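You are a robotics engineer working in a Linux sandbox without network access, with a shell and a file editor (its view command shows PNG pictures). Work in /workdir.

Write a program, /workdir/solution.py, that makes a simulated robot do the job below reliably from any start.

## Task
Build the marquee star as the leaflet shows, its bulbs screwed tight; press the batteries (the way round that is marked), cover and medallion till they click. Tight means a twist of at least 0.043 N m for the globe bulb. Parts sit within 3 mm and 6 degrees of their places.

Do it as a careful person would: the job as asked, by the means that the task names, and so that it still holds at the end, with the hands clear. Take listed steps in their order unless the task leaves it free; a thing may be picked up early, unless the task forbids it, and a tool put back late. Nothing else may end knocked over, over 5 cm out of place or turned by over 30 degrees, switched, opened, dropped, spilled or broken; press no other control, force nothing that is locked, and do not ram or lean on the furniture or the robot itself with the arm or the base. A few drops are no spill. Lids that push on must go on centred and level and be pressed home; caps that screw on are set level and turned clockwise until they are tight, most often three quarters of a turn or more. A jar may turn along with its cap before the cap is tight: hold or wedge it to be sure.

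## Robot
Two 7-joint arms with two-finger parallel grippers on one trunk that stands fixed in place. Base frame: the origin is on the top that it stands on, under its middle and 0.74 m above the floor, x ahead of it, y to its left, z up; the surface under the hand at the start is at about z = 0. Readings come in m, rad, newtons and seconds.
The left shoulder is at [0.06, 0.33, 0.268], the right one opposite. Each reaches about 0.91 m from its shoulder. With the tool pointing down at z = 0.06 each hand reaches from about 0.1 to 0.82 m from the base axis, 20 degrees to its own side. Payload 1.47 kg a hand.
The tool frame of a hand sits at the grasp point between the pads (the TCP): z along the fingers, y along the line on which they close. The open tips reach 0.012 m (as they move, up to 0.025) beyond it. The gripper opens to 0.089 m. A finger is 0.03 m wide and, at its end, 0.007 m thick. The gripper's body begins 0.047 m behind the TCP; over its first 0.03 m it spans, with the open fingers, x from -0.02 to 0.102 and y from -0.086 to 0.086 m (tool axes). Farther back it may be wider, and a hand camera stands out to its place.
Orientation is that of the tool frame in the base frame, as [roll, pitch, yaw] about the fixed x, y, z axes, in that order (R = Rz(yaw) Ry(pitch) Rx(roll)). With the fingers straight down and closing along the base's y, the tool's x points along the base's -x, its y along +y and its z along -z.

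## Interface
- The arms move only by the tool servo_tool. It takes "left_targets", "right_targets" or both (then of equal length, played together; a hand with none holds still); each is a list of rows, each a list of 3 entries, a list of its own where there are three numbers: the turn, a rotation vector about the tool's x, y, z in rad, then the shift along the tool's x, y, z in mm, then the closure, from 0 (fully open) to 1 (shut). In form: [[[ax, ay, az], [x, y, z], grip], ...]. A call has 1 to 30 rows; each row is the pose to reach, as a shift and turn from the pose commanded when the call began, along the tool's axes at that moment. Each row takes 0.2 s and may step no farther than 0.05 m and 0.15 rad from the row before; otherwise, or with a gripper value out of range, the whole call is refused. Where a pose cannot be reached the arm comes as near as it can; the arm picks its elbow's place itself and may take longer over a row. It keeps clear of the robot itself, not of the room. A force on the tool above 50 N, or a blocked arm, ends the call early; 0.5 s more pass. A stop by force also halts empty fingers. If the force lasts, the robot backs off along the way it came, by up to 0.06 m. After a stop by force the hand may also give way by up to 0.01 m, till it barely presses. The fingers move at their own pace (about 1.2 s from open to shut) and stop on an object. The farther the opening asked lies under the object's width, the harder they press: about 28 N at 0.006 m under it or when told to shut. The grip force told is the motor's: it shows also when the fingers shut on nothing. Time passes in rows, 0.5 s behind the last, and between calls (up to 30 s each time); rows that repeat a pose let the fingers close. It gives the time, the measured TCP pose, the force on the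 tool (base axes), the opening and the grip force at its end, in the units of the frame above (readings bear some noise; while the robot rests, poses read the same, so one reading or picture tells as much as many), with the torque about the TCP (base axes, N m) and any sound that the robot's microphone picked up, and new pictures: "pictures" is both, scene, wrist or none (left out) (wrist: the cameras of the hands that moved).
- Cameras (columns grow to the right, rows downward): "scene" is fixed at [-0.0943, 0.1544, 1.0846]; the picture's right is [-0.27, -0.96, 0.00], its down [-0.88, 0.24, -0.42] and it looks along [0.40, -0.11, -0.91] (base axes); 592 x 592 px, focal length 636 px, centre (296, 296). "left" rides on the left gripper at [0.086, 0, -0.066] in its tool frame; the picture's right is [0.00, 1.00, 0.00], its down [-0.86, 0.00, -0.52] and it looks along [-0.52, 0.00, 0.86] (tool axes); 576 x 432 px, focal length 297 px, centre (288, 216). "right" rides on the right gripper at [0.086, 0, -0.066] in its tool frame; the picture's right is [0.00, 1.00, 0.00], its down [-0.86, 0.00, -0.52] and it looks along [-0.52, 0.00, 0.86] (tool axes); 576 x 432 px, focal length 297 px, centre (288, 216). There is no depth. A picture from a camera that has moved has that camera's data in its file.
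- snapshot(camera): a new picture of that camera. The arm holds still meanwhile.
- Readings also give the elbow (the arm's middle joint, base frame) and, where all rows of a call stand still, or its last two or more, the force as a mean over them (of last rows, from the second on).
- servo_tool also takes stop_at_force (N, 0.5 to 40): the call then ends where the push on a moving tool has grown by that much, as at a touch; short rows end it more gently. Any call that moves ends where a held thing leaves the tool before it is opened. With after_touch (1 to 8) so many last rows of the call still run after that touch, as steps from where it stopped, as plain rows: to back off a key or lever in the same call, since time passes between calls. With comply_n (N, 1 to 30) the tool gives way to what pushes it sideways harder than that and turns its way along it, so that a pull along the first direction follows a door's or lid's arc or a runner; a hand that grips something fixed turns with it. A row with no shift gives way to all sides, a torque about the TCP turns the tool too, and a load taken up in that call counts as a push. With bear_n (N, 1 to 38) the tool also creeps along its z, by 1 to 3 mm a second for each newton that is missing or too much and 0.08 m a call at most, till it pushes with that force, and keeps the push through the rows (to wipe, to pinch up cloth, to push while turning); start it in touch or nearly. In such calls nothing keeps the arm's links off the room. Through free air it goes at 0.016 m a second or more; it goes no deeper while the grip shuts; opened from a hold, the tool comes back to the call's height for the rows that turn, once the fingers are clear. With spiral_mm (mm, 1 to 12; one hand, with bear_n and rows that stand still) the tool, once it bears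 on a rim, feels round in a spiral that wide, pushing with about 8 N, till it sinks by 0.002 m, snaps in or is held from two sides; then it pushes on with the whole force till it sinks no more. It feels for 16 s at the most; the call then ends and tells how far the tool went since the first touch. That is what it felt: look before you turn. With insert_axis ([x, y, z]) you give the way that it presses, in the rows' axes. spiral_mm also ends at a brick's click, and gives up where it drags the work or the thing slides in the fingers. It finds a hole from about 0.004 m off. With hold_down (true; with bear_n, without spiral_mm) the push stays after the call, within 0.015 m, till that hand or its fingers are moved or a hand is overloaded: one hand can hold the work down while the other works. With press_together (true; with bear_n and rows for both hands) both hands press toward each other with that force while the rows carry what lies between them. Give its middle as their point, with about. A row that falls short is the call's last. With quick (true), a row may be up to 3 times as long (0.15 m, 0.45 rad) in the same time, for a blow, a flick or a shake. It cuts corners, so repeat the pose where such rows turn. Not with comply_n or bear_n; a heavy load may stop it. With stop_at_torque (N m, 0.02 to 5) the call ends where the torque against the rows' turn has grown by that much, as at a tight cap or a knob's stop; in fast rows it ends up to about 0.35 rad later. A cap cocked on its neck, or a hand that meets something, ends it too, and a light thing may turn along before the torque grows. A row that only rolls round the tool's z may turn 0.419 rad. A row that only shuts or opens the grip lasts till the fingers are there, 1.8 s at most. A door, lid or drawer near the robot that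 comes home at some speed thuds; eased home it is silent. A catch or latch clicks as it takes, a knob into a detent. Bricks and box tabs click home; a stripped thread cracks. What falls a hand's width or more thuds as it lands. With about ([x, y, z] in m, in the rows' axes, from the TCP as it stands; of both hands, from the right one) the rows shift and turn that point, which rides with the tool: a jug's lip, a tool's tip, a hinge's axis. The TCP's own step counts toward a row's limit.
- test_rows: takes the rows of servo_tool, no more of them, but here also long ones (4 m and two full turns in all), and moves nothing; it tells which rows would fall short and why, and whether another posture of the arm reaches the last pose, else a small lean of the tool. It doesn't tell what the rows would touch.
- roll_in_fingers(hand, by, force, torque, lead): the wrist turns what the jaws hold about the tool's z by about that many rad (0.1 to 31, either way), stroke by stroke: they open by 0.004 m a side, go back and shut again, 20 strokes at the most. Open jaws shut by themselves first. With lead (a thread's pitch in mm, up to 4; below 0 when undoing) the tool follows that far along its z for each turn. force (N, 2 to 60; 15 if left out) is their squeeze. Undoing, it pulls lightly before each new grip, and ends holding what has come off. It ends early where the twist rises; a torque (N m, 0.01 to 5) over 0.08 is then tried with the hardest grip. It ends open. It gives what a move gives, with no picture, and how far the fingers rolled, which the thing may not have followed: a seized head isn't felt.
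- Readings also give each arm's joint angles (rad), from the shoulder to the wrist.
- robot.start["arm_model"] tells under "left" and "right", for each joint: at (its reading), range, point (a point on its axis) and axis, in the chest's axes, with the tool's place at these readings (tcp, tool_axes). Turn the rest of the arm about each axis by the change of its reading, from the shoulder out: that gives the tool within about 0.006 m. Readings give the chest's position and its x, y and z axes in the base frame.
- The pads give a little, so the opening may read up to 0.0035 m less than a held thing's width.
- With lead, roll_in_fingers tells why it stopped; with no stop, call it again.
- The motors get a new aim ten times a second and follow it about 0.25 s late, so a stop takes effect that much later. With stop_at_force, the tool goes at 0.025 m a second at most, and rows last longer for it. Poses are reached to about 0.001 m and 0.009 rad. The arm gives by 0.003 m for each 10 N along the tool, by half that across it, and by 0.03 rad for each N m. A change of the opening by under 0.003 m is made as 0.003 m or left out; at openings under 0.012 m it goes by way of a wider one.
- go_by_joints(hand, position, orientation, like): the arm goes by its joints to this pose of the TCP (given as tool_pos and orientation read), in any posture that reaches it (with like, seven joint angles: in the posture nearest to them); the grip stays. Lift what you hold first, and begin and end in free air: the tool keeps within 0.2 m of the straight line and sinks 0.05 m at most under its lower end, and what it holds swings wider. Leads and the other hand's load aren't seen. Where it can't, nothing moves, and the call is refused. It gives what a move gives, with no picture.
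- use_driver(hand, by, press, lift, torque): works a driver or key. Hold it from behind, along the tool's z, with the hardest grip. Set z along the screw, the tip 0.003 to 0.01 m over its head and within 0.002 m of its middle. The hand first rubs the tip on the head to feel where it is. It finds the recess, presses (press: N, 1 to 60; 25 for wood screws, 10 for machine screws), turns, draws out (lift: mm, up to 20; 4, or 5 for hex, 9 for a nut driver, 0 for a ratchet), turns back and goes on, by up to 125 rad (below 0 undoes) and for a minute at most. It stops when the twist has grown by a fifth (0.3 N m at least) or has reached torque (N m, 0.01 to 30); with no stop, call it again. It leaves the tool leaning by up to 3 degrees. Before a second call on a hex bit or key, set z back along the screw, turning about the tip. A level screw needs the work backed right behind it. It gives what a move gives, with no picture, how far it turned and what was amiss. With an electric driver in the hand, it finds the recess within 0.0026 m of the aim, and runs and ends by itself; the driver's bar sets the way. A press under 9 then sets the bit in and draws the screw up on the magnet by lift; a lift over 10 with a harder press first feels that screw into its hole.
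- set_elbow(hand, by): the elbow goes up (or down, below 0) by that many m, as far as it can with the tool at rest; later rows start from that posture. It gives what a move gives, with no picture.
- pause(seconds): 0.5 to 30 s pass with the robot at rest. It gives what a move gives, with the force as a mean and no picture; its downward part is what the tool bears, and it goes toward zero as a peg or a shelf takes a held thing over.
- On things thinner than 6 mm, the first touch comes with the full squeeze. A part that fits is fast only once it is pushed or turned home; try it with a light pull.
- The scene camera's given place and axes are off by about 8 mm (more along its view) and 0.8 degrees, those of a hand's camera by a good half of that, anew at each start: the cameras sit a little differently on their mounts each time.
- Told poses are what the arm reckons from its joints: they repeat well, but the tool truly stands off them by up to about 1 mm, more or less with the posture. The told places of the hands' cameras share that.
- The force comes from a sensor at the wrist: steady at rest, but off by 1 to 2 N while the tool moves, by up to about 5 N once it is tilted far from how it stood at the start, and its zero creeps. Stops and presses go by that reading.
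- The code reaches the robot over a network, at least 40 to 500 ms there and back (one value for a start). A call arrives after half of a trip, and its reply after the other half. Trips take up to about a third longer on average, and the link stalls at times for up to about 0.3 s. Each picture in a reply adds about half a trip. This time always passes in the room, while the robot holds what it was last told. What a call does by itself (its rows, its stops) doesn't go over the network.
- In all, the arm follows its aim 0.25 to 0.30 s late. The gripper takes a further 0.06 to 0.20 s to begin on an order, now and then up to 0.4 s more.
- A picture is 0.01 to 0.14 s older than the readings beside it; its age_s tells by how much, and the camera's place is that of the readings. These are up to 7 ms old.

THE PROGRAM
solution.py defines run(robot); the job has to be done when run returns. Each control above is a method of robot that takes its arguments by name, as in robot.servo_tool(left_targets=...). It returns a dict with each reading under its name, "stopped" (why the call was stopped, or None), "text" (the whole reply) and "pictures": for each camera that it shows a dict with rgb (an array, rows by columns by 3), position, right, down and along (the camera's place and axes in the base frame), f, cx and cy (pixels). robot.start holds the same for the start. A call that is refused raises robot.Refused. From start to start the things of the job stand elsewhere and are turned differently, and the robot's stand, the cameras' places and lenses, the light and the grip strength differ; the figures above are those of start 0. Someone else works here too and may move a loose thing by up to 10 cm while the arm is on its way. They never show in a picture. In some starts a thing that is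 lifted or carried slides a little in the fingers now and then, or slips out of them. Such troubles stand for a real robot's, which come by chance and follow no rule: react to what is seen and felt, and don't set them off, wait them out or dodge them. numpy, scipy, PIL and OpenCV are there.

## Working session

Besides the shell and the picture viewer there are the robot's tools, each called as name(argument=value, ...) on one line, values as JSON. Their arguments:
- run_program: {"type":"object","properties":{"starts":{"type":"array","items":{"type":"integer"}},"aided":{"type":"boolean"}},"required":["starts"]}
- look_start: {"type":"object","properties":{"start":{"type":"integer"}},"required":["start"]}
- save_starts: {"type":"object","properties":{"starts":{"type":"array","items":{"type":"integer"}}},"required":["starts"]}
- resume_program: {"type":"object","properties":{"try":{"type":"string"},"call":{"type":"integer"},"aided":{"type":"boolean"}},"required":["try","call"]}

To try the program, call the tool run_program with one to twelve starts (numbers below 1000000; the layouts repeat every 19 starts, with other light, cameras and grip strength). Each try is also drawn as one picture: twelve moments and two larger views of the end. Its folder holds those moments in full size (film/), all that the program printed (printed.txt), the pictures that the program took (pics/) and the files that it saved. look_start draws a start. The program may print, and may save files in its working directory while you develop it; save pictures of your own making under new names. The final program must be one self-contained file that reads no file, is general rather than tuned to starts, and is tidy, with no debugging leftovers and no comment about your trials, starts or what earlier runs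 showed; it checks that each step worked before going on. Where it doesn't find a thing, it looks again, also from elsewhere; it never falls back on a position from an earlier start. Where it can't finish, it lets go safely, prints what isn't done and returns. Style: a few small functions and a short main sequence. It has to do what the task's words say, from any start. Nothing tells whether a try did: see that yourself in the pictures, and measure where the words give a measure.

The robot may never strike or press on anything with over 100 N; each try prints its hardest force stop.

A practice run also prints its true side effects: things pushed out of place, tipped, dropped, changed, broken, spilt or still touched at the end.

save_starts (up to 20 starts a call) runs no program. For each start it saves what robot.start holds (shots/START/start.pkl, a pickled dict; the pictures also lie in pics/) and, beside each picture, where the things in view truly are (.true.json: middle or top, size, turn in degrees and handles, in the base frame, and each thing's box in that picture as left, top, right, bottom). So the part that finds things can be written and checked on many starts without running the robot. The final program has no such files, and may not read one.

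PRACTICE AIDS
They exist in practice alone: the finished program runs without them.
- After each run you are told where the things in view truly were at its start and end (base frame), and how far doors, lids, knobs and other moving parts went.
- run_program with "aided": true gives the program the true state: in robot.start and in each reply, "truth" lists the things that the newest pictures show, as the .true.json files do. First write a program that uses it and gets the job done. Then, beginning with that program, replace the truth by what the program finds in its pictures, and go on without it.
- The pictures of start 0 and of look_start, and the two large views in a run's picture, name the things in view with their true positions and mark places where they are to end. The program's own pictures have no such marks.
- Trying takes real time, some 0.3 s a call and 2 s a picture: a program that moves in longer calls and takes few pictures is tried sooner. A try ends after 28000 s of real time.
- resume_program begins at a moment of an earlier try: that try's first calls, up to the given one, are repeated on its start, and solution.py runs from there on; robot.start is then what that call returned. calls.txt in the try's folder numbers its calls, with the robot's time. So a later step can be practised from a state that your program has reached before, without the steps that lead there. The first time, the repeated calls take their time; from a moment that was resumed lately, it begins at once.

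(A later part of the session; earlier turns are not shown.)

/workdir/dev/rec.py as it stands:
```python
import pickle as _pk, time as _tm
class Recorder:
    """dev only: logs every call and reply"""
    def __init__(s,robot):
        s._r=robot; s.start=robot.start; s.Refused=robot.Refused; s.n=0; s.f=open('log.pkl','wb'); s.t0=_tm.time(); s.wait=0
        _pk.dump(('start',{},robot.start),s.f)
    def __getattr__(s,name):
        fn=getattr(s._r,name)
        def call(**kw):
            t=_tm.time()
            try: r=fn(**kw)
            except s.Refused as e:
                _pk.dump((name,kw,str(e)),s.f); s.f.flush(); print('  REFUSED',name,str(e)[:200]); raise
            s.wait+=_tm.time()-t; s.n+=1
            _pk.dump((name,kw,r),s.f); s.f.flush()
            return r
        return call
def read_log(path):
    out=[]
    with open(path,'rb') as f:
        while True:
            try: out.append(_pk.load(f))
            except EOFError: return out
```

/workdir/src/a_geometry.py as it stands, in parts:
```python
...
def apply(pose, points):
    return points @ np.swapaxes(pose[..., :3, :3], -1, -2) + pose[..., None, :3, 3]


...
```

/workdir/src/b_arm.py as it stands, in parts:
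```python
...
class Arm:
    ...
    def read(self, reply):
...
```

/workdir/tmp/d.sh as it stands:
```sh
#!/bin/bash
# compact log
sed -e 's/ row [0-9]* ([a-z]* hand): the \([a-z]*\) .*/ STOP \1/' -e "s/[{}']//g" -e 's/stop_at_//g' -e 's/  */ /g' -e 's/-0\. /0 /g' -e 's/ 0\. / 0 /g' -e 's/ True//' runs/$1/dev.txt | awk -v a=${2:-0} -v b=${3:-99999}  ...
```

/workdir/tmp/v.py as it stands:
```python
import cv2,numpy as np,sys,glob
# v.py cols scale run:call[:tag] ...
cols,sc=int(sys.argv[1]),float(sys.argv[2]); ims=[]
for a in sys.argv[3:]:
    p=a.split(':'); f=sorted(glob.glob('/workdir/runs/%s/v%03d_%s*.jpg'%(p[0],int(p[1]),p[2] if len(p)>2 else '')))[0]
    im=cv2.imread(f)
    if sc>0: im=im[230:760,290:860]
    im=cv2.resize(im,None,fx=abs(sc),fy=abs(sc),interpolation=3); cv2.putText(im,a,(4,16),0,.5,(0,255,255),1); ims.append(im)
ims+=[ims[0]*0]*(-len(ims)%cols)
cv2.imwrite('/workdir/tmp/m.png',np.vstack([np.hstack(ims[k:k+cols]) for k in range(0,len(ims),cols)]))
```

```bash
cd /workdir && cat > tmp/c.py <<'E'
import sys,numpy as np
exec(open('/workdir/dev/rec.py').read())
np.set_printoptions(precision=2,suppress=True,linewidth=200)
L=read_log('/workdir/runs/%s/log.pkl'%sys.argv[1]); n=0
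a,b=int(sys.argv[2]),int(sys.argv[3])
for name,kw,r in L[1:]:
    if not isinstance(r,str): n+=1
    if a<=n<=b:
        if isinstance(r,str): print('REF',kw.get('hand'),np.round(kw.get('position',0),3),np.round(kw.get('like',0),2)); continue
        if name in('snapshot','test_rows'): continue
        h=kw.get('hand') or ('left' if 'left_targets' in kw else 'right'); t=kw.get(h+'_targets')
        std=('time','left_','right_','chest','right joints','left joints')
        print(n,h[0],name[:5],(len(t),np.r_[t[-1][0],t[-1][1],t[-1][2]].round(2).tolist()) if t else '',(np.array(r[h+'_tool_pos'])*1000).round().astype(int).tolist(),'w',r[h+'_gripper_width'],'q',np.round(r[h+'_joint angles'],2).tolist(),*[l[:200] for l in r['text'].split('\n') if not l.startswith(std)])
E
python tmp/c.py 013_start4 100 127 | cut -c1-200 | head -34; for s in 1 3 6; do python - <<E
import numpy as np
exec(open('/workdir/dev/rec.py').read())
L=read_log('/workdir/runs/013_start$s/log.pkl'); last=None
for name,kw,r in L[1:]:
    if isinstance(r,str): print($s,'REF',kw['hand'],'from',np.round(last[kw['hand']+'_tool_pos'],3),np.round(last[kw['hand']+'_joint angles'],2),'to',np.round(kw['position'],3),np.round(kw['like'],2))
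    elif 'left_tool_pos' in r: last=r
E
done
```

```text
100 l servo (1, [0.0, 0.0, -0.0, -0.0, 0.0, 0.0, 0.69]) [510, 112, 822] w 0.028 q [0.47, -0.0, -0.02, 0.81, -0.0, 1.19, 2.32]
101 r go_by  [197, 134, 148] w 0.0 q [1.23, 0.14, 0.05, 2.11, -0.01, 0.89, -1.8]
102 r go_by  [338, -17, 316] w 0.0 q [0.83, -0.2, 0.01, 2.0, 0.0, 1.35, -1.8]
103 r go_by  [511, -112, 821] w 0.0 q [0.59, 0.01, -0.14, 0.78, 0.0, 1.21, -1.8]
104 l go_by  [414, -158, 422] w 0.028 q [0.9, 0.2, 0.09, 1.35, -0.12, 1.26, 1.04]
REF left [ 0.13 -0.1   0.1 ] [ 1.46  0.4   0.04  1.89 -0.19  1.33 -0.27]
105 r servo (1, [0.0, -0.0, 0.0, 0.0, 0.0, -0.0, 0.69]) [511, -112, 821] w 0.028 q [0.59, 0.01, -0.14, 0.78, 0.0, 1.21, -1.8]
106 l go_by  [414, -157, 462] w 0.028 q [0.91, 0.26, 0.09, 1.16, -0.13, 1.4, 1.04]
107 l go_by  [385, 67, 316] w 0.028 q [0.72, -0.2, -0.03, 2.0, -0.0, 1.35, 1.04]
108 l go_by  [510, 113, 822] w 0.028 q [0.54, 0.0, -0.09, 0.8, 0.0, 1.2, 1.04]
109 r go_by  [404, -92, 316] w 0.028 q [0.65, -0.2, -0.04, 2.0, -0.01, 1.35, -2.34]
110 r go_by  [163, 23, 129] w 0.028 q [0.61, 0.48, 0.77, 1.88, -0.22, 1.62, -2.88]
111 r go_by  [164, 22, 88] w 0.028 q [0.63, 0.56, 0.74, 1.91, -0.27, 1.54, -2.88]
114 r go_by  [163, 22, 128] w 0.028 q [0.61, 0.49, 0.77, 1.88, -0.23, 1.62, -2.88]
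115 r go_by  [206, 62, 316] w 0.028 q [1.18, -0.2, 0.03, 2.0, 0.01, 1.35, -1.06]
116 r go_by  [125, 161, 355] w 0.028 q [1.47, -0.42, -0.12, 2.44, 1.28, 0.47, -0.16]
117 r go_by  [137, -92, 128] w 0.028 q [1.8, -0.65, -0.3, 2.9, 2.54, -0.43, 0.74]
118 r go_by  [137, -90, 98] w 0.028 q [1.74, -0.55, -0.23, 2.95, 2.45, -0.28, 0.75]
121 r servo (2, [-0.0, 0.0, -0.0, -0.29, -0.15, 25.16, 0.69]) [139, -78, 75] w 0.028 q [1.58, -0.4, -0.08, 2.95, 2.42, -0.12, 0.8]
122 r servo (9, [-0.0, -0.0, -0.0, -0.0, -0.0, 45.0, 0.69]) [143, -58, 36] w 0.028 q [1.08, -0.14, 0.31, 2.86, 2.69, 0.09, 0.47]
124 r servo (1, [0.0, -0.0, 0.0, -0.0, -0.0, 0.0, 1.0]) [143, -58, 36] w 0.014 q [1.08, -0.14, 0.31, 2.86, 2.69, 0.09, 0.47]
125 r servo (4, [-0.0, -0.0, 0.0, -9.59, -0.0, -17.55, 1.0]) [143, -58, 55] w 0.014 q [1.28, -0.23, 0.19, 2.88, 2.5, 0.01, 0.71]
126 r servo (3, [-0.0, -0.0, 0.0, 0.0, 0.0, -60.0, 1.0]) [138, -86, 109] w 0.014 q [1.87, -0.59, -0.32, 2.94, 2.35, -0.36, 0.85]
REF right [ 0.28 -0.01  0.1 ] [ 0.87 -0.02 -0.12  2.5   0.72  0.82  0.99]
REF right [0.28 0.02 0.1 ] [ 0.92  0.05 -0.12  2.43  0.74  0.8   1.03]
REF right [0.26 0.07 0.17] [ 1.31 -0.24 -0.21  2.63  1.51  0.27  0.9 ]
REF right [0.25 0.07 0.17] [ 1.37 -0.24 -0.21  2.65  1.53  0.24  0.93]
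127 r go_by  [137, -86, 142] w 0.014 q [1.92, -0.69, -0.37, 2.87, 2.46, -0.51, 0.84]
REF right [0.18 0.09 0.24] [ 1.47 -0.46 -0.09  2.75  0.88  0.08 -0.19]
REF right [0.25 0.13 0.24] [ 1.36 -0.21 -0.21  2.47  1.42  0.35  0.69]
REF right [0.19 0.17 0.25] [ 1.44 -0.17 -0.19  2.42  1.27  0.41  0.48]
REF right [0.25 0.15 0.24] [ 1.38 -0.18 -0.21  2.43  1.43  0.35  0.71]
REF right [0.21 0.17 0.25] [ 1.41 -0.15 -0.19  2.38  1.26  0.43  0.47]
REF right [ 0.33 -0.01  0.1 ] [ 1.   -0.08 -0.19  2.64  1.01  0.38  1.47]
1 REF left from [ 0.268 -0.132  0.17 ] [ 0.86 -0.02  0.29  2.43  1.28  0.3  -1.62] to [0.377 0.014 0.101] [ 0.81  0.08 -0.07  2.82 -0.11 -0.46  0.04]
1 REF right from [ 0.185 -0.497  0.143] [-1.59 -0.63  0.23  2.84  0.53  1.31 -2.56] to [ 0.283 -0.147  0.144] [ 0.84 -0.17  0.06  2.48 -0.3   1.26  2.69]
3 REF right from [0.509 0.079 0.17 ] [ 0.53  0.39  0.07  1.8   0.7   0.86 -1.64] to [ 0.354 -0.057  0.147] [ 0.86 -0.09  0.15  2.46 -0.73  0.92  2.19]
6 REF right from [ 0.534 -0.021  0.094] [ 0.33  0.63  0.    1.64  0.73  1.22 -2.24] to [ 0.413 -0.148  0.126] [ 0.42 -0.1  -0.24  2.59  1.09  0.82  1.7 ]
6 REF right from [ 0.534 -0.022  0.133] [ 0.32  0.57  0.01  1.63  0.71  1.27 -2.24] to [ 0.359 -0.097  0.134] [ 0.75  0.41  0.03  1.82 -0.17  1.64  0.59]
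```

```bash
cd /workdir && bash tmp/d.sh 013_start3 128 170 | cut -c1-135; bash tmp/d.sh 013_start3 190 345 | cut -c1-135 | grep -v "see shell"; ls runs/013_start3/v*.jpg | sed 's/.*\///' | tr '\n' ' '
```

```text
128 186 l force: 3 z 48.3 w 0.0 F 0.2 0.2 -0.1 Tz 0.0 q7 -0.86 STOP force
129 189 l bear_n: 10 z 43.4 w 0.0 F -2.7 2.6 11.1 Tz -0.01 q7 -0.86 heard: snap
129 189 MOUNTED battery
130 190 == fit_cover
130 190 choose cover [148.1 173.9 0 ] (right, tilt 29) 0.3s
139 201 see cover sup 0.60 [147.7 172.2 0 0. 0 10.1] moved 1.7 err 1/0/-90
139 201 choose cover [147.7 172.2 0 ] (right, tilt 29) 0.3s
142 206 see cover sup 0.79 [146.6 172. 0 0. 0 9.8] moved 1.2 err 2/-0/90
143 208 gripped w 58.1
148 212 hold cover sup 0.96 change [-5.1 -0.5 5.2 -0.1 -3.1 0 ] err 0/0/89
148 212 see shell sup 1.00 [507.1 85.8 0 0. 0 12.1] moved 0.9 err 1/0/-1
151 216 hold cover sup 0.97 change [ 0.7 -0.1 -0.1 0 -1.1 -0.1] err 0/-0/90
151 216 see shell sup 0.98 [507.5 85.6 0 0. 0 12. ] moved 0.4 err 1/0/-1
154 218 hold cover sup 1.00 change [ 0.1 0.3 0 0 0.6 -0.2] err 1/-0/-90
154 218 see shell sup 0.95 [507.4 85.9 0 0. 0 12. ] moved 0.3 err 1/0/-1
156 221 r force: 3 z 59.6 w 58.1 F -0.2 0.3 0.5 Tz -0.01 q7 -1.80 STOP force
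156 221 lower: over seat 12.0
160 223 hold cover sup 0.84 change [ 0.6 0 -0.7 0 -1.9 0 ] err 1/1/-90
160 223 see shell sup 1.00 [507.1 85.9 0 0. 0 12. ] moved 0.3 err 1/-0/-1
163 228 hold cover sup 0.97 change [-0.3 -0.1 0.4 0 1.2 0.2] err 1/1/90
163 228 see shell sup 1.00 [507.6 85.8 0 0. 0 12. ] moved 0.5 err 1/0/-1
166 230 hold cover sup 1.00 change [-0.2 -0.1 0.1 -0.1 1. -0.1] err 1/-0/-90
166 230 see shell sup 0.98 [507.4 85.7 0 0. 0 12. ] moved 0.2 err 1/0/-1
168 232 r force: 3 z 59.5 w 58.1 F -0.2 0.3 0.3 Tz -0.02 q7 -1.82 STOP force
168 232 lower: over seat 12.2
190 254 SETBACK in fit_cover : the cover does not go into its place
190 254 == clear_hands
193 260 REFUSED go_by_joints it found no way there; nothing moved
193 260 NO TRAVEL right [ 353.7 -56.8 37.3 -179.5 -33. -33. ] 1
197 268 r force: 3 z 40.4 w 58.1 F 0.0 0.0 0.3 Tz -0.01 q7 -2.54 STOP force
197 268 lower: over seat 3.1
199 270 == survey
251 329 parts leaflet 577 -214 0; shell 506 82 0; face 826 -29 0; holder 181 -74 0; battery rest 269 55 0; cover 360 -60 0; medallion 1
251 329 == fit_cover
251 329 choose cover [359.7 -60.2 0 ] (right, tilt 0) 0.1s
257 367 see cover sup 0.90 [361.2 -60.8 0 0. 0 56.8] moved 1.6 err 0/0/-0
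257 367 choose cover [361.2 -60.8 0 ] (right, tilt 0) 0.2s
260 371 see cover sup 0.28 [360.9 -61.2 0 0. 0 56.9] moved 0.5 err 0/0/-0
261 373 gripped w 57.8
266 377 hold cover sup 1.00 change [ 0.3 -0.2 0.7 -0.1 -0.1 0.7] err 1/-0/-0
269 381 hold cover sup 0.96 change [-1. -0.3 0.6 0.1 -0.6 0.2] err 1/-1/-1
271 386 r force: 3 z 37.1 w 57.8 F -0.4 0.1 0.8 Tz 0.01 q7 -1.03 STOP force
271 386 lower: over seat -1.3
276 394 r force: 3 z 50.7 w 0.0 F 0.1 0.5 0.7 Tz 0.01 q7 -1.02 STOP force
277 397 r bear_n: 10 z 50.1 w 0.0 F -2.5 -2.8 10.1 Tz 0.01 q7 -1.02 
278 399 r bear_n: 18 z 49.0 w 0.0 F -4.6 -5.1 17.6 Tz 0.01 q7 -1.02 heard: snap
278 399 MOUNTED cover
279 400 == fit_face
279 400 choose face [825.7 -28.8 0 ] (right, tilt 29) 0.5s
283 406 see face sup 0.99 [826.5 -27.5 0 0. 0 17.1] moved 1.6 err 1/-1/-1
283 406 choose face [826.5 -27.5 0 ] (right, tilt 29) 0.2s
286 410 see face sup 0.94 [826.7 -27.8 0 0. 0 17.1] moved 0.4 err 1/-1/-1
287 412 gripped w 26.1
292 417 hold face sup 0.98 change [ 0.5 0.5 -0.4 0.3 0.1 0.2] err 1/-0/-1
295 420 hold face sup 0.96 change [-0.7 -0.2 0.7 0.1 0 0 ] err 0/-1/2
299 423 hold face sup 0.98 change [ 0.3 0 -0.3 -0.1 0 0.1] err 1/-1/-1
302 426 hold face sup 0.96 change [-0.6 0.3 0.3 0 0.1 0 ] err 1/0/1
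306 429 hold face sup 0.98 change [ 0.9 0.3 -0.1 -0.1 0 0.1] err 0/-1/-0
309 431 hold face sup 0.65 change [ 1. -0.9 -1.3 0.1 0.6 -4.1] err 1/2/1
313 438 hold face sup 0.98 change [-0.4 0.3 3.2 2. 1.4 0.8] err 0/-1/-1
316 441 hold face sup 0.62 change [ 1. -0.6 -3.2 -2.3 -1.2 -0.9] err 2/2/2
322 451 hold face sup 0.67 change [-1. -0.3 0.6 0.4 0.2 0.2] err 1/1/-1
325 456 hold face sup 0.65 change [-0.3 -0.1 0 0 -0.1 -0.1] err 1/1/1
329 463 hold face sup 0.75 change [0.2 0.7 2.2 1.1 0.9 0.5] err 0/0/-1
332 469 hold face sup 0.66 change [-0.1 -0.3 -2.5 -1.1 -0.8 -0.5] err 1/2/1
336 475 hold face sup 0.98 change [-0.1 0.4 2.9 2. 1. 0.8] err 0/-0/-1
339 481 SETBACK in measure_hold : cant make out the face in the fingers
339 481 == clear_hands
342 488 SETBACK in clear_hands : the right arm cant get there
342 488 == clear_hands
345 491 SETBACK in clear_hands : the right arm cant get there
345 491 Traceback (most recent call last):
v066_battery.jpg v069_battery.jpg v072_battery.jpg v075_battery.jpg v078_battery.jpg v084_held.jpg v084_shell.jpg v087_held.jpg v087_shell.jpg v090_held.jpg v090_shell.jpg v103_battery.jpg v106_battery.jpg v109_battery.jpg v112_battery.jpg v118_held.jpg v118_shell.jpg v121_held.jpg v121_shell.jpg v139_cover.jpg v142_cover.jpg v148_held.jpg v148_shell.jpg v151_held.jpg v151_shell.jpg v154_held.jpg v154_shell.jpg v160_held.jpg v160_shell.jpg v163_held.jpg v163_shell.jpg v166_held.jpg v166_shell.jpg v172_held.jpg v172_shell.jpg v175_held.jpg v175_shell.jpg v178_held.jpg v178_shell.jpg v184_held.jpg v184_shell.jpg v187_held.jpg v187_shell.jpg v257_cover.jpg v260_cover.jpg v266_held.jpg v266_shell.jpg v269_held.jpg v269_shell.jpg v283_face.jpg v286_face.jpg v292_held.jpg v292_shell.jpg v295_held.jpg v295_shell.jpg v299_held.jpg v299_shell.jpg v302_held.jpg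 v302_shell.jpg v306_held.jpg v306_shell.jpg v309_held.jpg v309_shell.jpg v313_held.jpg v313_shell.jpg v316_held.jpg v316_shell.jpg v322_held.jpg v322_shell.jpg v325_held.jpg v325_shell.jpg v329_held.jpg v329_shell.jpg v332_held.jpg v332_shell.jpg v336_held.jpg v336_shell.jpg 
```

```bash
cd /workdir && python tmp/v.py 3 -0.45 013_start3:139 013_start3:142 013_start3:148:held 013_start3:292:shell 013_start3:309:shell 013_start3:316:held; bash tmp/d.sh 013_start3 290 340 | grep "see shell" | cut -c1-100
```

```text
292 417 see shell False sup 0.00 [507.8 84.7 0 0. 0 12. ] moved 0.0 err 2/-0/-1
295 420 see shell sup 1.00 [509.1 86.1 0 0. 0 11.9] moved 1.9 err 0/0/-1
299 423 see shell False sup 0.00 [509.1 86.1 0 0. 0 11.9] moved 0.0 err 0/0/-1
302 426 see shell sup 1.00 [508.7 86.1 0 0. 0 11.9] moved 0.4 err 1/0/-1
306 429 see shell False sup 0.00 [508.7 86.1 0 0. 0 11.9] moved 0.0 err 1/0/-1
309 431 see shell sup 1.00 [508.9 86.2 0 0. 0 11.9] moved 0.2 err 1/-0/-1
313 438 see shell False sup 0.00 [508.9 86.2 0 0. 0 11.9] moved 0.0 err 1/-0/-1
316 441 see shell sup 1.00 [509. 86.3 0 0. 0 11.9] moved 0.2 err 0/0/-1
322 451 see shell False sup 0.00 [509. 86.3 0 0. 0 11.9] moved 0.0 err 0/0/-1
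325 456 see shell sup 1.00 [509.2 86.1 0 0. 0 11.9] moved 0.3 err 0/0/-1
329 463 see shell False sup 0.00 [509.2 86.1 0 0. 0 11.9] moved 0.0 err 0/0/-1
332 469 see shell sup 1.00 [508.7 86.3 0 0. 0 11.9] moved 0.5 err 1/0/-1
336 475 see shell False sup 0.00 [508.7 86.3 0 0. 0 11.9] moved 0.0 err 1/0/-1
```

View /workdir/tmp/m.png

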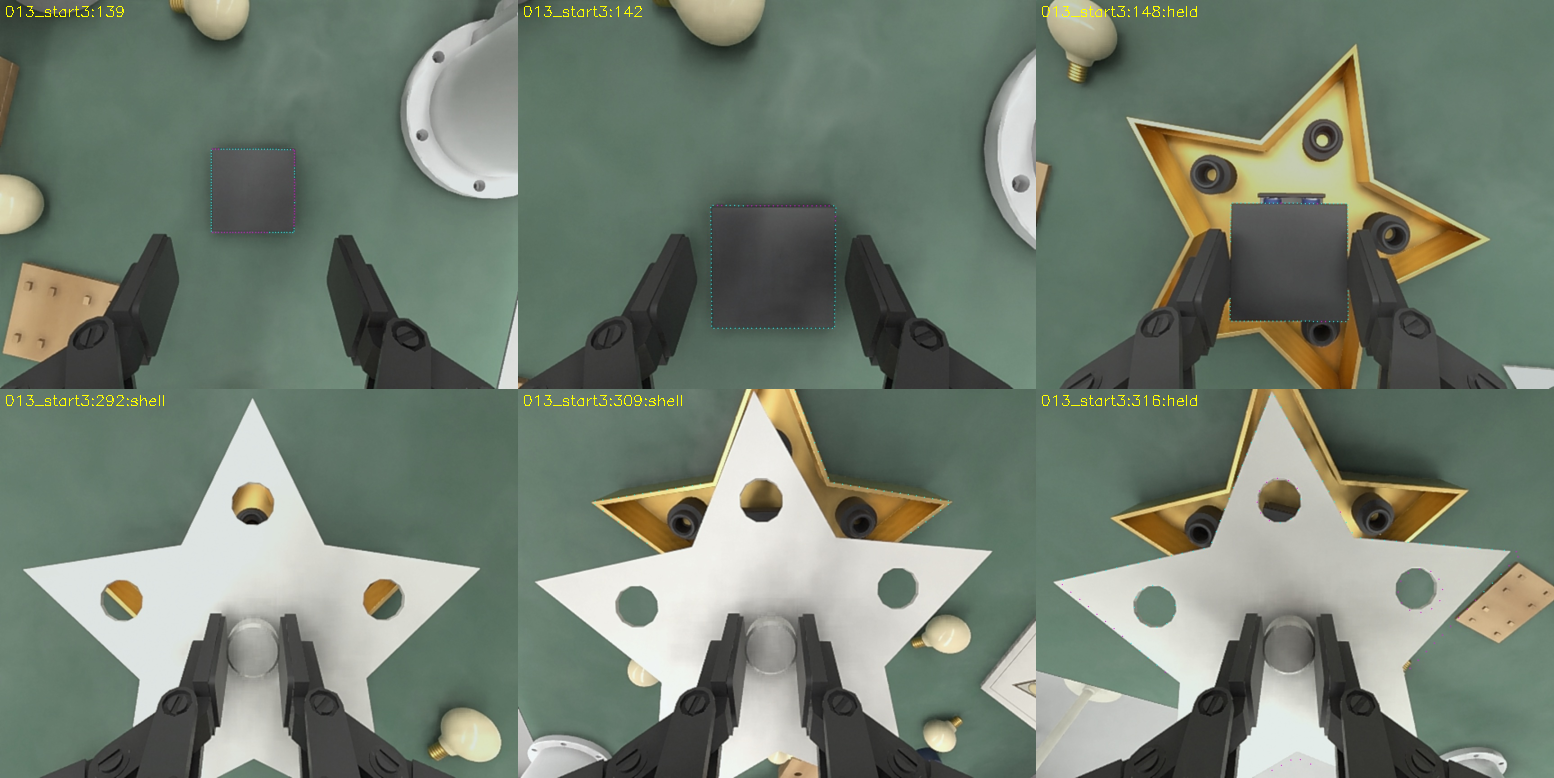

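```bash
cd /workdir && cat dev/replay.py dev/rec.py; sed -n '/np.set_print/,$p' dev/lib.py | head -40; python - <<'E'
import numpy as np
exec(open('/workdir/dev/rec.py').read())
L=read_log('/workdir/runs/013_start3/log.pkl'); n=0; last=None
for name,kw,r in L[1:]:
    if isinstance(r,str): continue
    n+=1
    if 'right_tool_pos' in r: last=r
    if name=='snapshot' and n>=286:
        for t in r['truth']:
            if 'face' in t['name']:
                if n==286: print(t)
                print(n, np.round((np.array(t['center'] if 'center' in t else t.get('middle',t.get('position')))-last['right_tool_pos'])*1000,1), {k:v for k,v in t.items() if 'deg' in k or 'tilt' in k or 'turn' in k or 'yaw' in k}, np.round(np.degrees(last['right_orientation']),1))
L=read_log('/workdir/runs/013_start2/log.pkl')
for name,kw,r in L[::-1]:
    if name=='snapshot':
        print([t for t in r['truth'] if 'bulb' in t['name']][:2]); break
E
```

```text
NAMES={'shell':'star shell','face':'star face','holder':'bulb holder','battery rest':'battery rest','battery':'battery','cover':'battery cover','medallion':'medallion','bulb':'globe bulb','leaflet':'leaflet'}
MID={'shell':(0.0129,0,0.021),'bulb':(0,0,0.01),'holder':(0,0,.0095),'cover':(0,0,.008),'medallion':(0,0,.0125),'leaflet':(.092,0,.133),'battery rest':(0,0,.004),'face':(0,0,.0095)}
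def err(truth,kind,pose):
    """(xy error mm, z error mm, yaw error deg) against the nearest true thing"""
    c=[t for t in truth if t['name']==NAMES[kind.name]]
    if not c: return (np.nan,)*3
    poses=pose@FIFTHS@shift(x=0.012) if kind is FACE else pose[None]
    P=spot(poses@frame(MID.get(kind.name,(0,0,0))))
    D=cdist(P[:,:2],np.array([t['centre'][:2] for t in c])); i,j=np.unravel_index(D.argmin(),D.shape); t=c[j]
    h=np.degrees(heading(pose))
    wrap=lambda a,m:(a+m/2)%m-m/2
    if kind is BULB: y=wrap(np.degrees(np.arctan2(pose[1,2],pose[0,2]))-t['yaw']-180,360) if t['tilt']>10 else 0; return 1000*D[i,j],1000*(P[i,2]-t['centre'][2]),y,np.degrees(slant(pose))-t['tilt']
    y={'shell':wrap(h-t['yaw']-90,360),'face':wrap(h-t['yaw']-90,72),'holder':wrap(h-t['yaw'],360),'cover':wrap(h-t['yaw'],180),'medallion':0,'leaflet':wrap(h-t['yaw']-90,360),'battery rest':wrap(h-t['yaw'],180)}.get(kind.name,wrap(h-t['yaw'],360))
    return 1000*D[i,j],1000*(P[i,2]-t['centre'][2]),y
def fmt(e): return '/'.join('%.0f'%x for x in e)
class Replay:
    class Refused(Exception): pass
    def __init__(s,run):
        L=read_log(run+'/log.pkl'); s.start=L[0][2]; s.shots=[]; T={}; state=s.start
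        for name,kw,rep in L:
            if isinstance(rep,str): continue
            for t in rep.get('truth',[]): T[(t['name'],tuple(t['centre']))]=t
            if 'left_tool_pos' in rep: state=rep
            if name=='snapshot': s.shots.append((state,kw['camera'],rep))
        s.truth=list(T.values()); s.k=0
    def snapshot(s,camera):
        state,cam,rep=s.shots[s.k]; s.k+=1; assert cam==camera,(cam,camera)
        for a in s.world.arms: a.read(state)
        return rep
import pickle as _pk, time as _tm
class Recorder:
    """dev only: logs every call and reply"""
    def __init__(s,robot):
        s._r=robot; s.start=robot.start; s.Refused=robot.Refused; s.n=0; s.f=open('log.pkl','wb'); s.t0=_tm.time(); s.wait=0
        _pk.dump(('start',{},robot.start),s.f)
    def __getattr__(s,name):
        fn=getattr(s._r,name)
        def call(**kw):
            t=_tm.time()
            try: r=fn(**kw)
            except s.Refused as e:
                _pk.dump((name,kw,str(e)),s.f); s.f.flush(); print('  REFUSED',name,str(e)[:200]); raise
            s.wait+=_tm.time()-t; s.n+=1
            _pk.dump((name,kw,r),s.f); s.f.flush()
            return r
        return call
def read_log(path):
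    out=[]
    with open(path,'rb') as f:
        while True:
            try: out.append(_pk.load(f))
            except EOFError: return out
np.set_printoptions(precision=1,suppress=True,linewidth=170)
class FakeArm:
    def __init__(s,pose,width,mount=np.eye(4),doubt=0.001): s.pose=pose;s.width=width;s.mount=mount;s.doubt=doubt
def old(f,fix=None):
    d=pickle.load(open(f,'rb'));T=np.eye(4);T[:3,:3]=d['R'];T[:3,3]=d['p']
    v=View(d['pic'],FakeArm(T,d['w'],np.eye(4) if fix is None else frame(fix[:3],fix[3:6]),0.008 if fix is None else 0.001));v.rgb=d['pic']['rgb'];return v
PAL={'table':(0,90,0),'white':(255,255,255),'cream':(255,255,0),'wood':(160,100,60),'gold':(255,140,0),'dark':(255,0,255),'blue':(0,0,255),'red':(255,0,0)}
def classes(v):
    o=sum(v.colours[k][...,None]*np.array(c) for k,c in PAL.items())/np.maximum(1,sum(v.colours[k] for k in PAL))[...,None]
    return (o*(0.35+0.65*v.open[...,None])).astype(np.uint8)[...,::-1]
def overlay(v,items,sc=1,crop=None):
    im=cv2.resize((np.clip(v.image/2.6,0,1)**0.8*255).astype(np.uint8)[...,::-1],None,fx=sc,fy=sc,interpolation=cv2.INTER_CUBIC)
    for kind,pose in items:
        rel=inv(v.camera)@pose
        if kind.edges:
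            P,E_,N=v.edges(kind,rel,2);px=v.pixels(apply(rel,P));good=abs(np.nan_to_num(((px-E_)*N).sum(1),nan=9))<1
        else: px=v.pixels(apply(rel,kind.solid[::3,:3]));good=np.ones(len(px),bool)
        for p,g in zip(px,good): cv2.circle(im,tuple(((p.clip(-999,999)+.5)*sc-.5).round().astype(int)),1,(255,255,0) if g else (255,0,255),-1)
    if crop:
        c=((v.pixels(spot(inv(v.camera)@items[0][1]))+.5)*sc).astype(int).clip(0,(576*sc,432*sc));h=crop//2
        im=cv2.copyMakeBorder(im,h,h,h,h,0)[c[1]:c[1]+crop,c[0]:c[0]+crop]
    return im
def sheet_out(ims,cols,sc=1):
    ims=list(ims)+[ims[0]*0]*(-len(ims)%cols)
    M=np.vstack([np.hstack(ims[k:k+cols]) for k in range(0,len(ims),cols)])
    cv2.imwrite('/workdir/tmp/m.png',cv2.resize(M,None,fx=sc,fy=sc,interpolation=3) if sc!=1 else M)
def show(T): return np.r_[spot(T)*1000,np.degrees(Rotation.from_matrix(T[:3,:3]).as_euler('xyz'))]
{'name': 'star face', 'centre': [0.826, -0.015, 0.01], 'size': [0.238, 0.226, 0.019], 'yaw': 0.0, 'tilt': 0, 'foot_top_z': [0.0, 0.019]}Traceback (most recent call last):
  File "<stdin>", line 12, in <module>
TypeError: unsupported operand type(s) for -: 'NoneType' and 'float'
```

```bash
cd /workdir && python - <<'E'
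import numpy as np
from scipy.spatial.transform import Rotation as R
exec(open('/workdir/dev/rec.py').read())
L=read_log('/workdir/runs/013_start3/log.pkl'); n=0; last=None
for name,kw,r in L[1:]:
    if isinstance(r,str): continue
    n+=1
    if 'right_tool_pos' in r: last=r
    if name=='snapshot' and n>=286:
        for t in r['truth']:
            if 'face' in t['name']:
                M=R.from_euler('xyz',last['right_orientation'])
                print(n, np.round(M.inv().apply(np.array(t['centre'])-last['right_tool_pos'])*1000), t['yaw'],t['tilt'], np.round(np.degrees(last['right_orientation']),1), 'rel yaw %.0f'%((t['yaw']-np.degrees(last['right_orientation'][2]))%72),last['right_gripper_width'])
L=read_log('/workdir/runs/013_start2/log.pkl')
for name,kw,r in L[::-1]:
    if name=='snapshot':
        print([t for t in r['truth'] if 'bulb' in t['name']][:2]); break
E
python tmp/c.py 013_start3 303 345 | cut -c1-150 | tail -28
```

```text
286 [ -3. -11.  26.] 0.0 0 [-180.   -28.5   17.1] rel yaw 55 0.0399
292 [ -2. -11.  26.] -5.0 0 [-179.8  -28.5   11.9] rel yaw 55 0.0261
295 [ -3. -11.  26.] -8.0 28 [ 1.799e+02 -1.000e-01  1.160e+01] rel yaw 52 0.0261
299 [ -3. -11.  26.] -5.0 0 [179.6 -28.2  12.3] rel yaw 55 0.0261
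302 [ -3. -11.  27.] -7.0 28 [-1.799e+02  1.000e-01  1.240e+01] rel yaw 53 0.0261
306 [ -2. -11.  26.] -6.0 0 [179.8 -28.   12.2] rel yaw 54 0.0261
309 [ -3. -11.  27.] -3.0 26 [-179.9    0.2   12. ] rel yaw 57 0.0261
313 [ -3. -11.  27.] -77.0 2 [-178.3  -27.4  -64.3] rel yaw 59 0.0261
316 [ -3. -11.  28.] -80.0 26 [ 1.799e+02 -1.000e-01 -6.430e+01] rel yaw 56 0.0261
322 [ -3. -11.  27.] 67.0 3 [-177.8  -27.3   79.5] rel yaw 59 0.0261
325 [ -3. -12.  27.] 65.0 26 [-1.80e+02  1.00e-01  7.98e+01] rel yaw 57 0.0261
329 [ -3. -12.  28.] -5.0 2 [-178.3  -27.2    7.5] rel yaw 59 0.0261
332 [ -3. -11.  28.] -7.0 26 [-1.799e+02 -1.000e-01  7.700e+00] rel yaw 57 0.0261
336 [ -3. -11.  28.] -5.0 2 [-178.3  -26.9    7.7] rel yaw 59 0.0261
339 [ -3. -11.  30.] -4.0 24 [180.    0.    7.8] rel yaw 60 0.0257
[{'name': 'globe bulb', 'centre': [0.48, 0.001, 0.03], 'size': [0.04, 0.04, 0.06], 'yaw': 74.0, 'tilt': 0, 'foot_top_z': [0.0, 0.06]}, {'name': 'globe bulb', 'centre': [0.027, 0.133, 0.016], 'size': [0.04, 0.04, 0.06], 'yaw': 129.0, 'tilt': 67, 'foot_top_z': [-0.017, 0.049]}]
303 r servo (1, [-0.0, 0.0, -0.0, 0.0, 0.0, 0.0, 1.0]) [510, 86, 160] w 0.0261 q [0.74, 0.54, 0.01, 1.5, -0.0, 1.1, 0.53]
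304 r go_by  [503, 85, 133] w 0.0261 q [0.82, 0.36, -0.03, 2.0, -0.63, 0.44, 1.11]
307 r go_by  [509, 86, 160] w 0.0261 q [0.74, 0.54, 0.01, 1.5, -0.0, 1.1, 0.54]
310 r servo (1, [-0.0, 0.0, 0.0, 0.0, 0.0, 0.0, 1.0]) [509, 86, 160] w 0.0261 q [0.74, 0.54, 0.01, 1.5, -0.0, 1.1, 0.54]
311 r go_by  [506, 92, 131] w 0.0261 q [0.92, 0.74, -0.01, 1.29, -0.44, 1.34, 2.18]
314 r go_by  [509, 86, 160] w 0.0261 q [0.74, 0.54, 0.0, 1.5, -0.0, 1.1, 1.87]
317 r servo (1, [0.0, -0.0, 0.0, 0.0, -0.0, 0.0, 1.0]) [510, 86, 160] w 0.0261 q [0.74, 0.54, 0.0, 1.49, -0.0, 1.1, 1.87]
318 r go_by  [511, 86, 170] w 0.0261 q [0.74, 0.54, 0.0, 1.48, -0.0, 1.13, 1.87]
319 r go_by  [510, 79, 170] w 0.0261 q [0.59, 0.32, 0.07, 1.92, 0.56, 0.63, -1.22]
320 r go_by  [509, 79, 130] w 0.0261 q [0.63, 0.39, 0.04, 1.94, 0.63, 0.56, -1.23]
323 r go_by  [509, 86, 160] w 0.0261 q [0.73, 0.54, 0.02, 1.49, -0.01, 1.11, -0.64]
326 r servo (1, [0.0, 0.0, -0.0, 0.0, 0.0, 0.0, 1.0]) [509, 86, 160] w 0.0261 q [0.73, 0.54, 0.02, 1.5, -0.01, 1.11, -0.64]
327 r go_by  [504, 83, 132] w 0.0261 q [0.84, 0.36, -0.05, 2.0, -0.59, 0.45, 1.14]
330 r go_by  [509, 86, 160] w 0.0261 q [0.74, 0.54, 0.01, 1.5, -0.0, 1.1, 0.61]
333 r servo (1, [0.0, -0.0, -0.0, -0.0, -0.0, 0.0, 1.0]) [509, 86, 160] w 0.0261 q [0.74, 0.54, 0.01, 1.5, -0.0, 1.1, 0.62]
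334 r go_by  [503, 84, 132] w 0.0261 q [0.82, 0.36, -0.03, 2.0, -0.59, 0.45, 1.14]
337 r go_by  [509, 86, 160] w 0.0257 q [0.74, 0.54, 0.02, 1.5, -0.01, 1.1, 0.62]
340 l servo (1, [-0.0, 0.0, -0.0, 0.0, 0.0, -0.0, 0.82]) [511, 112, 822] w 0.0158 q [0.37, 0.0, 0.08, 0.8, -0.0, 1.2, -1.81]
341 l servo (1, [-0.0, 0.0, -0.0, 0.0, -0.0, 0.0, 0.82]) [511, 112, 822] w 0.0158 q [0.37, 0.0, 0.08, 0.8, -0.0, 1.2, -1.81]
342 r servo (3, [0.0, -0.0, -0.0, 0.0, 0.0, -10.0, 1.0]) [509, 86, 171] w 0.0257 q [0.74, 0.53, 0.02, 1.48, -0.01, 1.12, 0.62]
343 l servo (1, [-0.0, -0.0, -0.0, 0.0, -0.0, -0.0, 0.73]) [511, 112, 822] w 0.0241 q [0.37, 0.0, 0.08, 0.8, -0.0, 1.2, -1.81]
344 l servo (1, [0.0, -0.0, -0.0, 0.0, -0.0, -0.0, 0.73]) [511, 112, 822] w 0.0241 q [0.37, 0.0, 0.08, 0.8, -0.0, 1.2, -1.81]
345 r servo (1, [0.0, 0.0, -0.0, -0.0, 0.0, -0.0, 1.0]) [509, 86, 170] w 0.0257 q [0.74, 0.53, 0.02, 1.48, -0.01, 1.12, 0.62]
```

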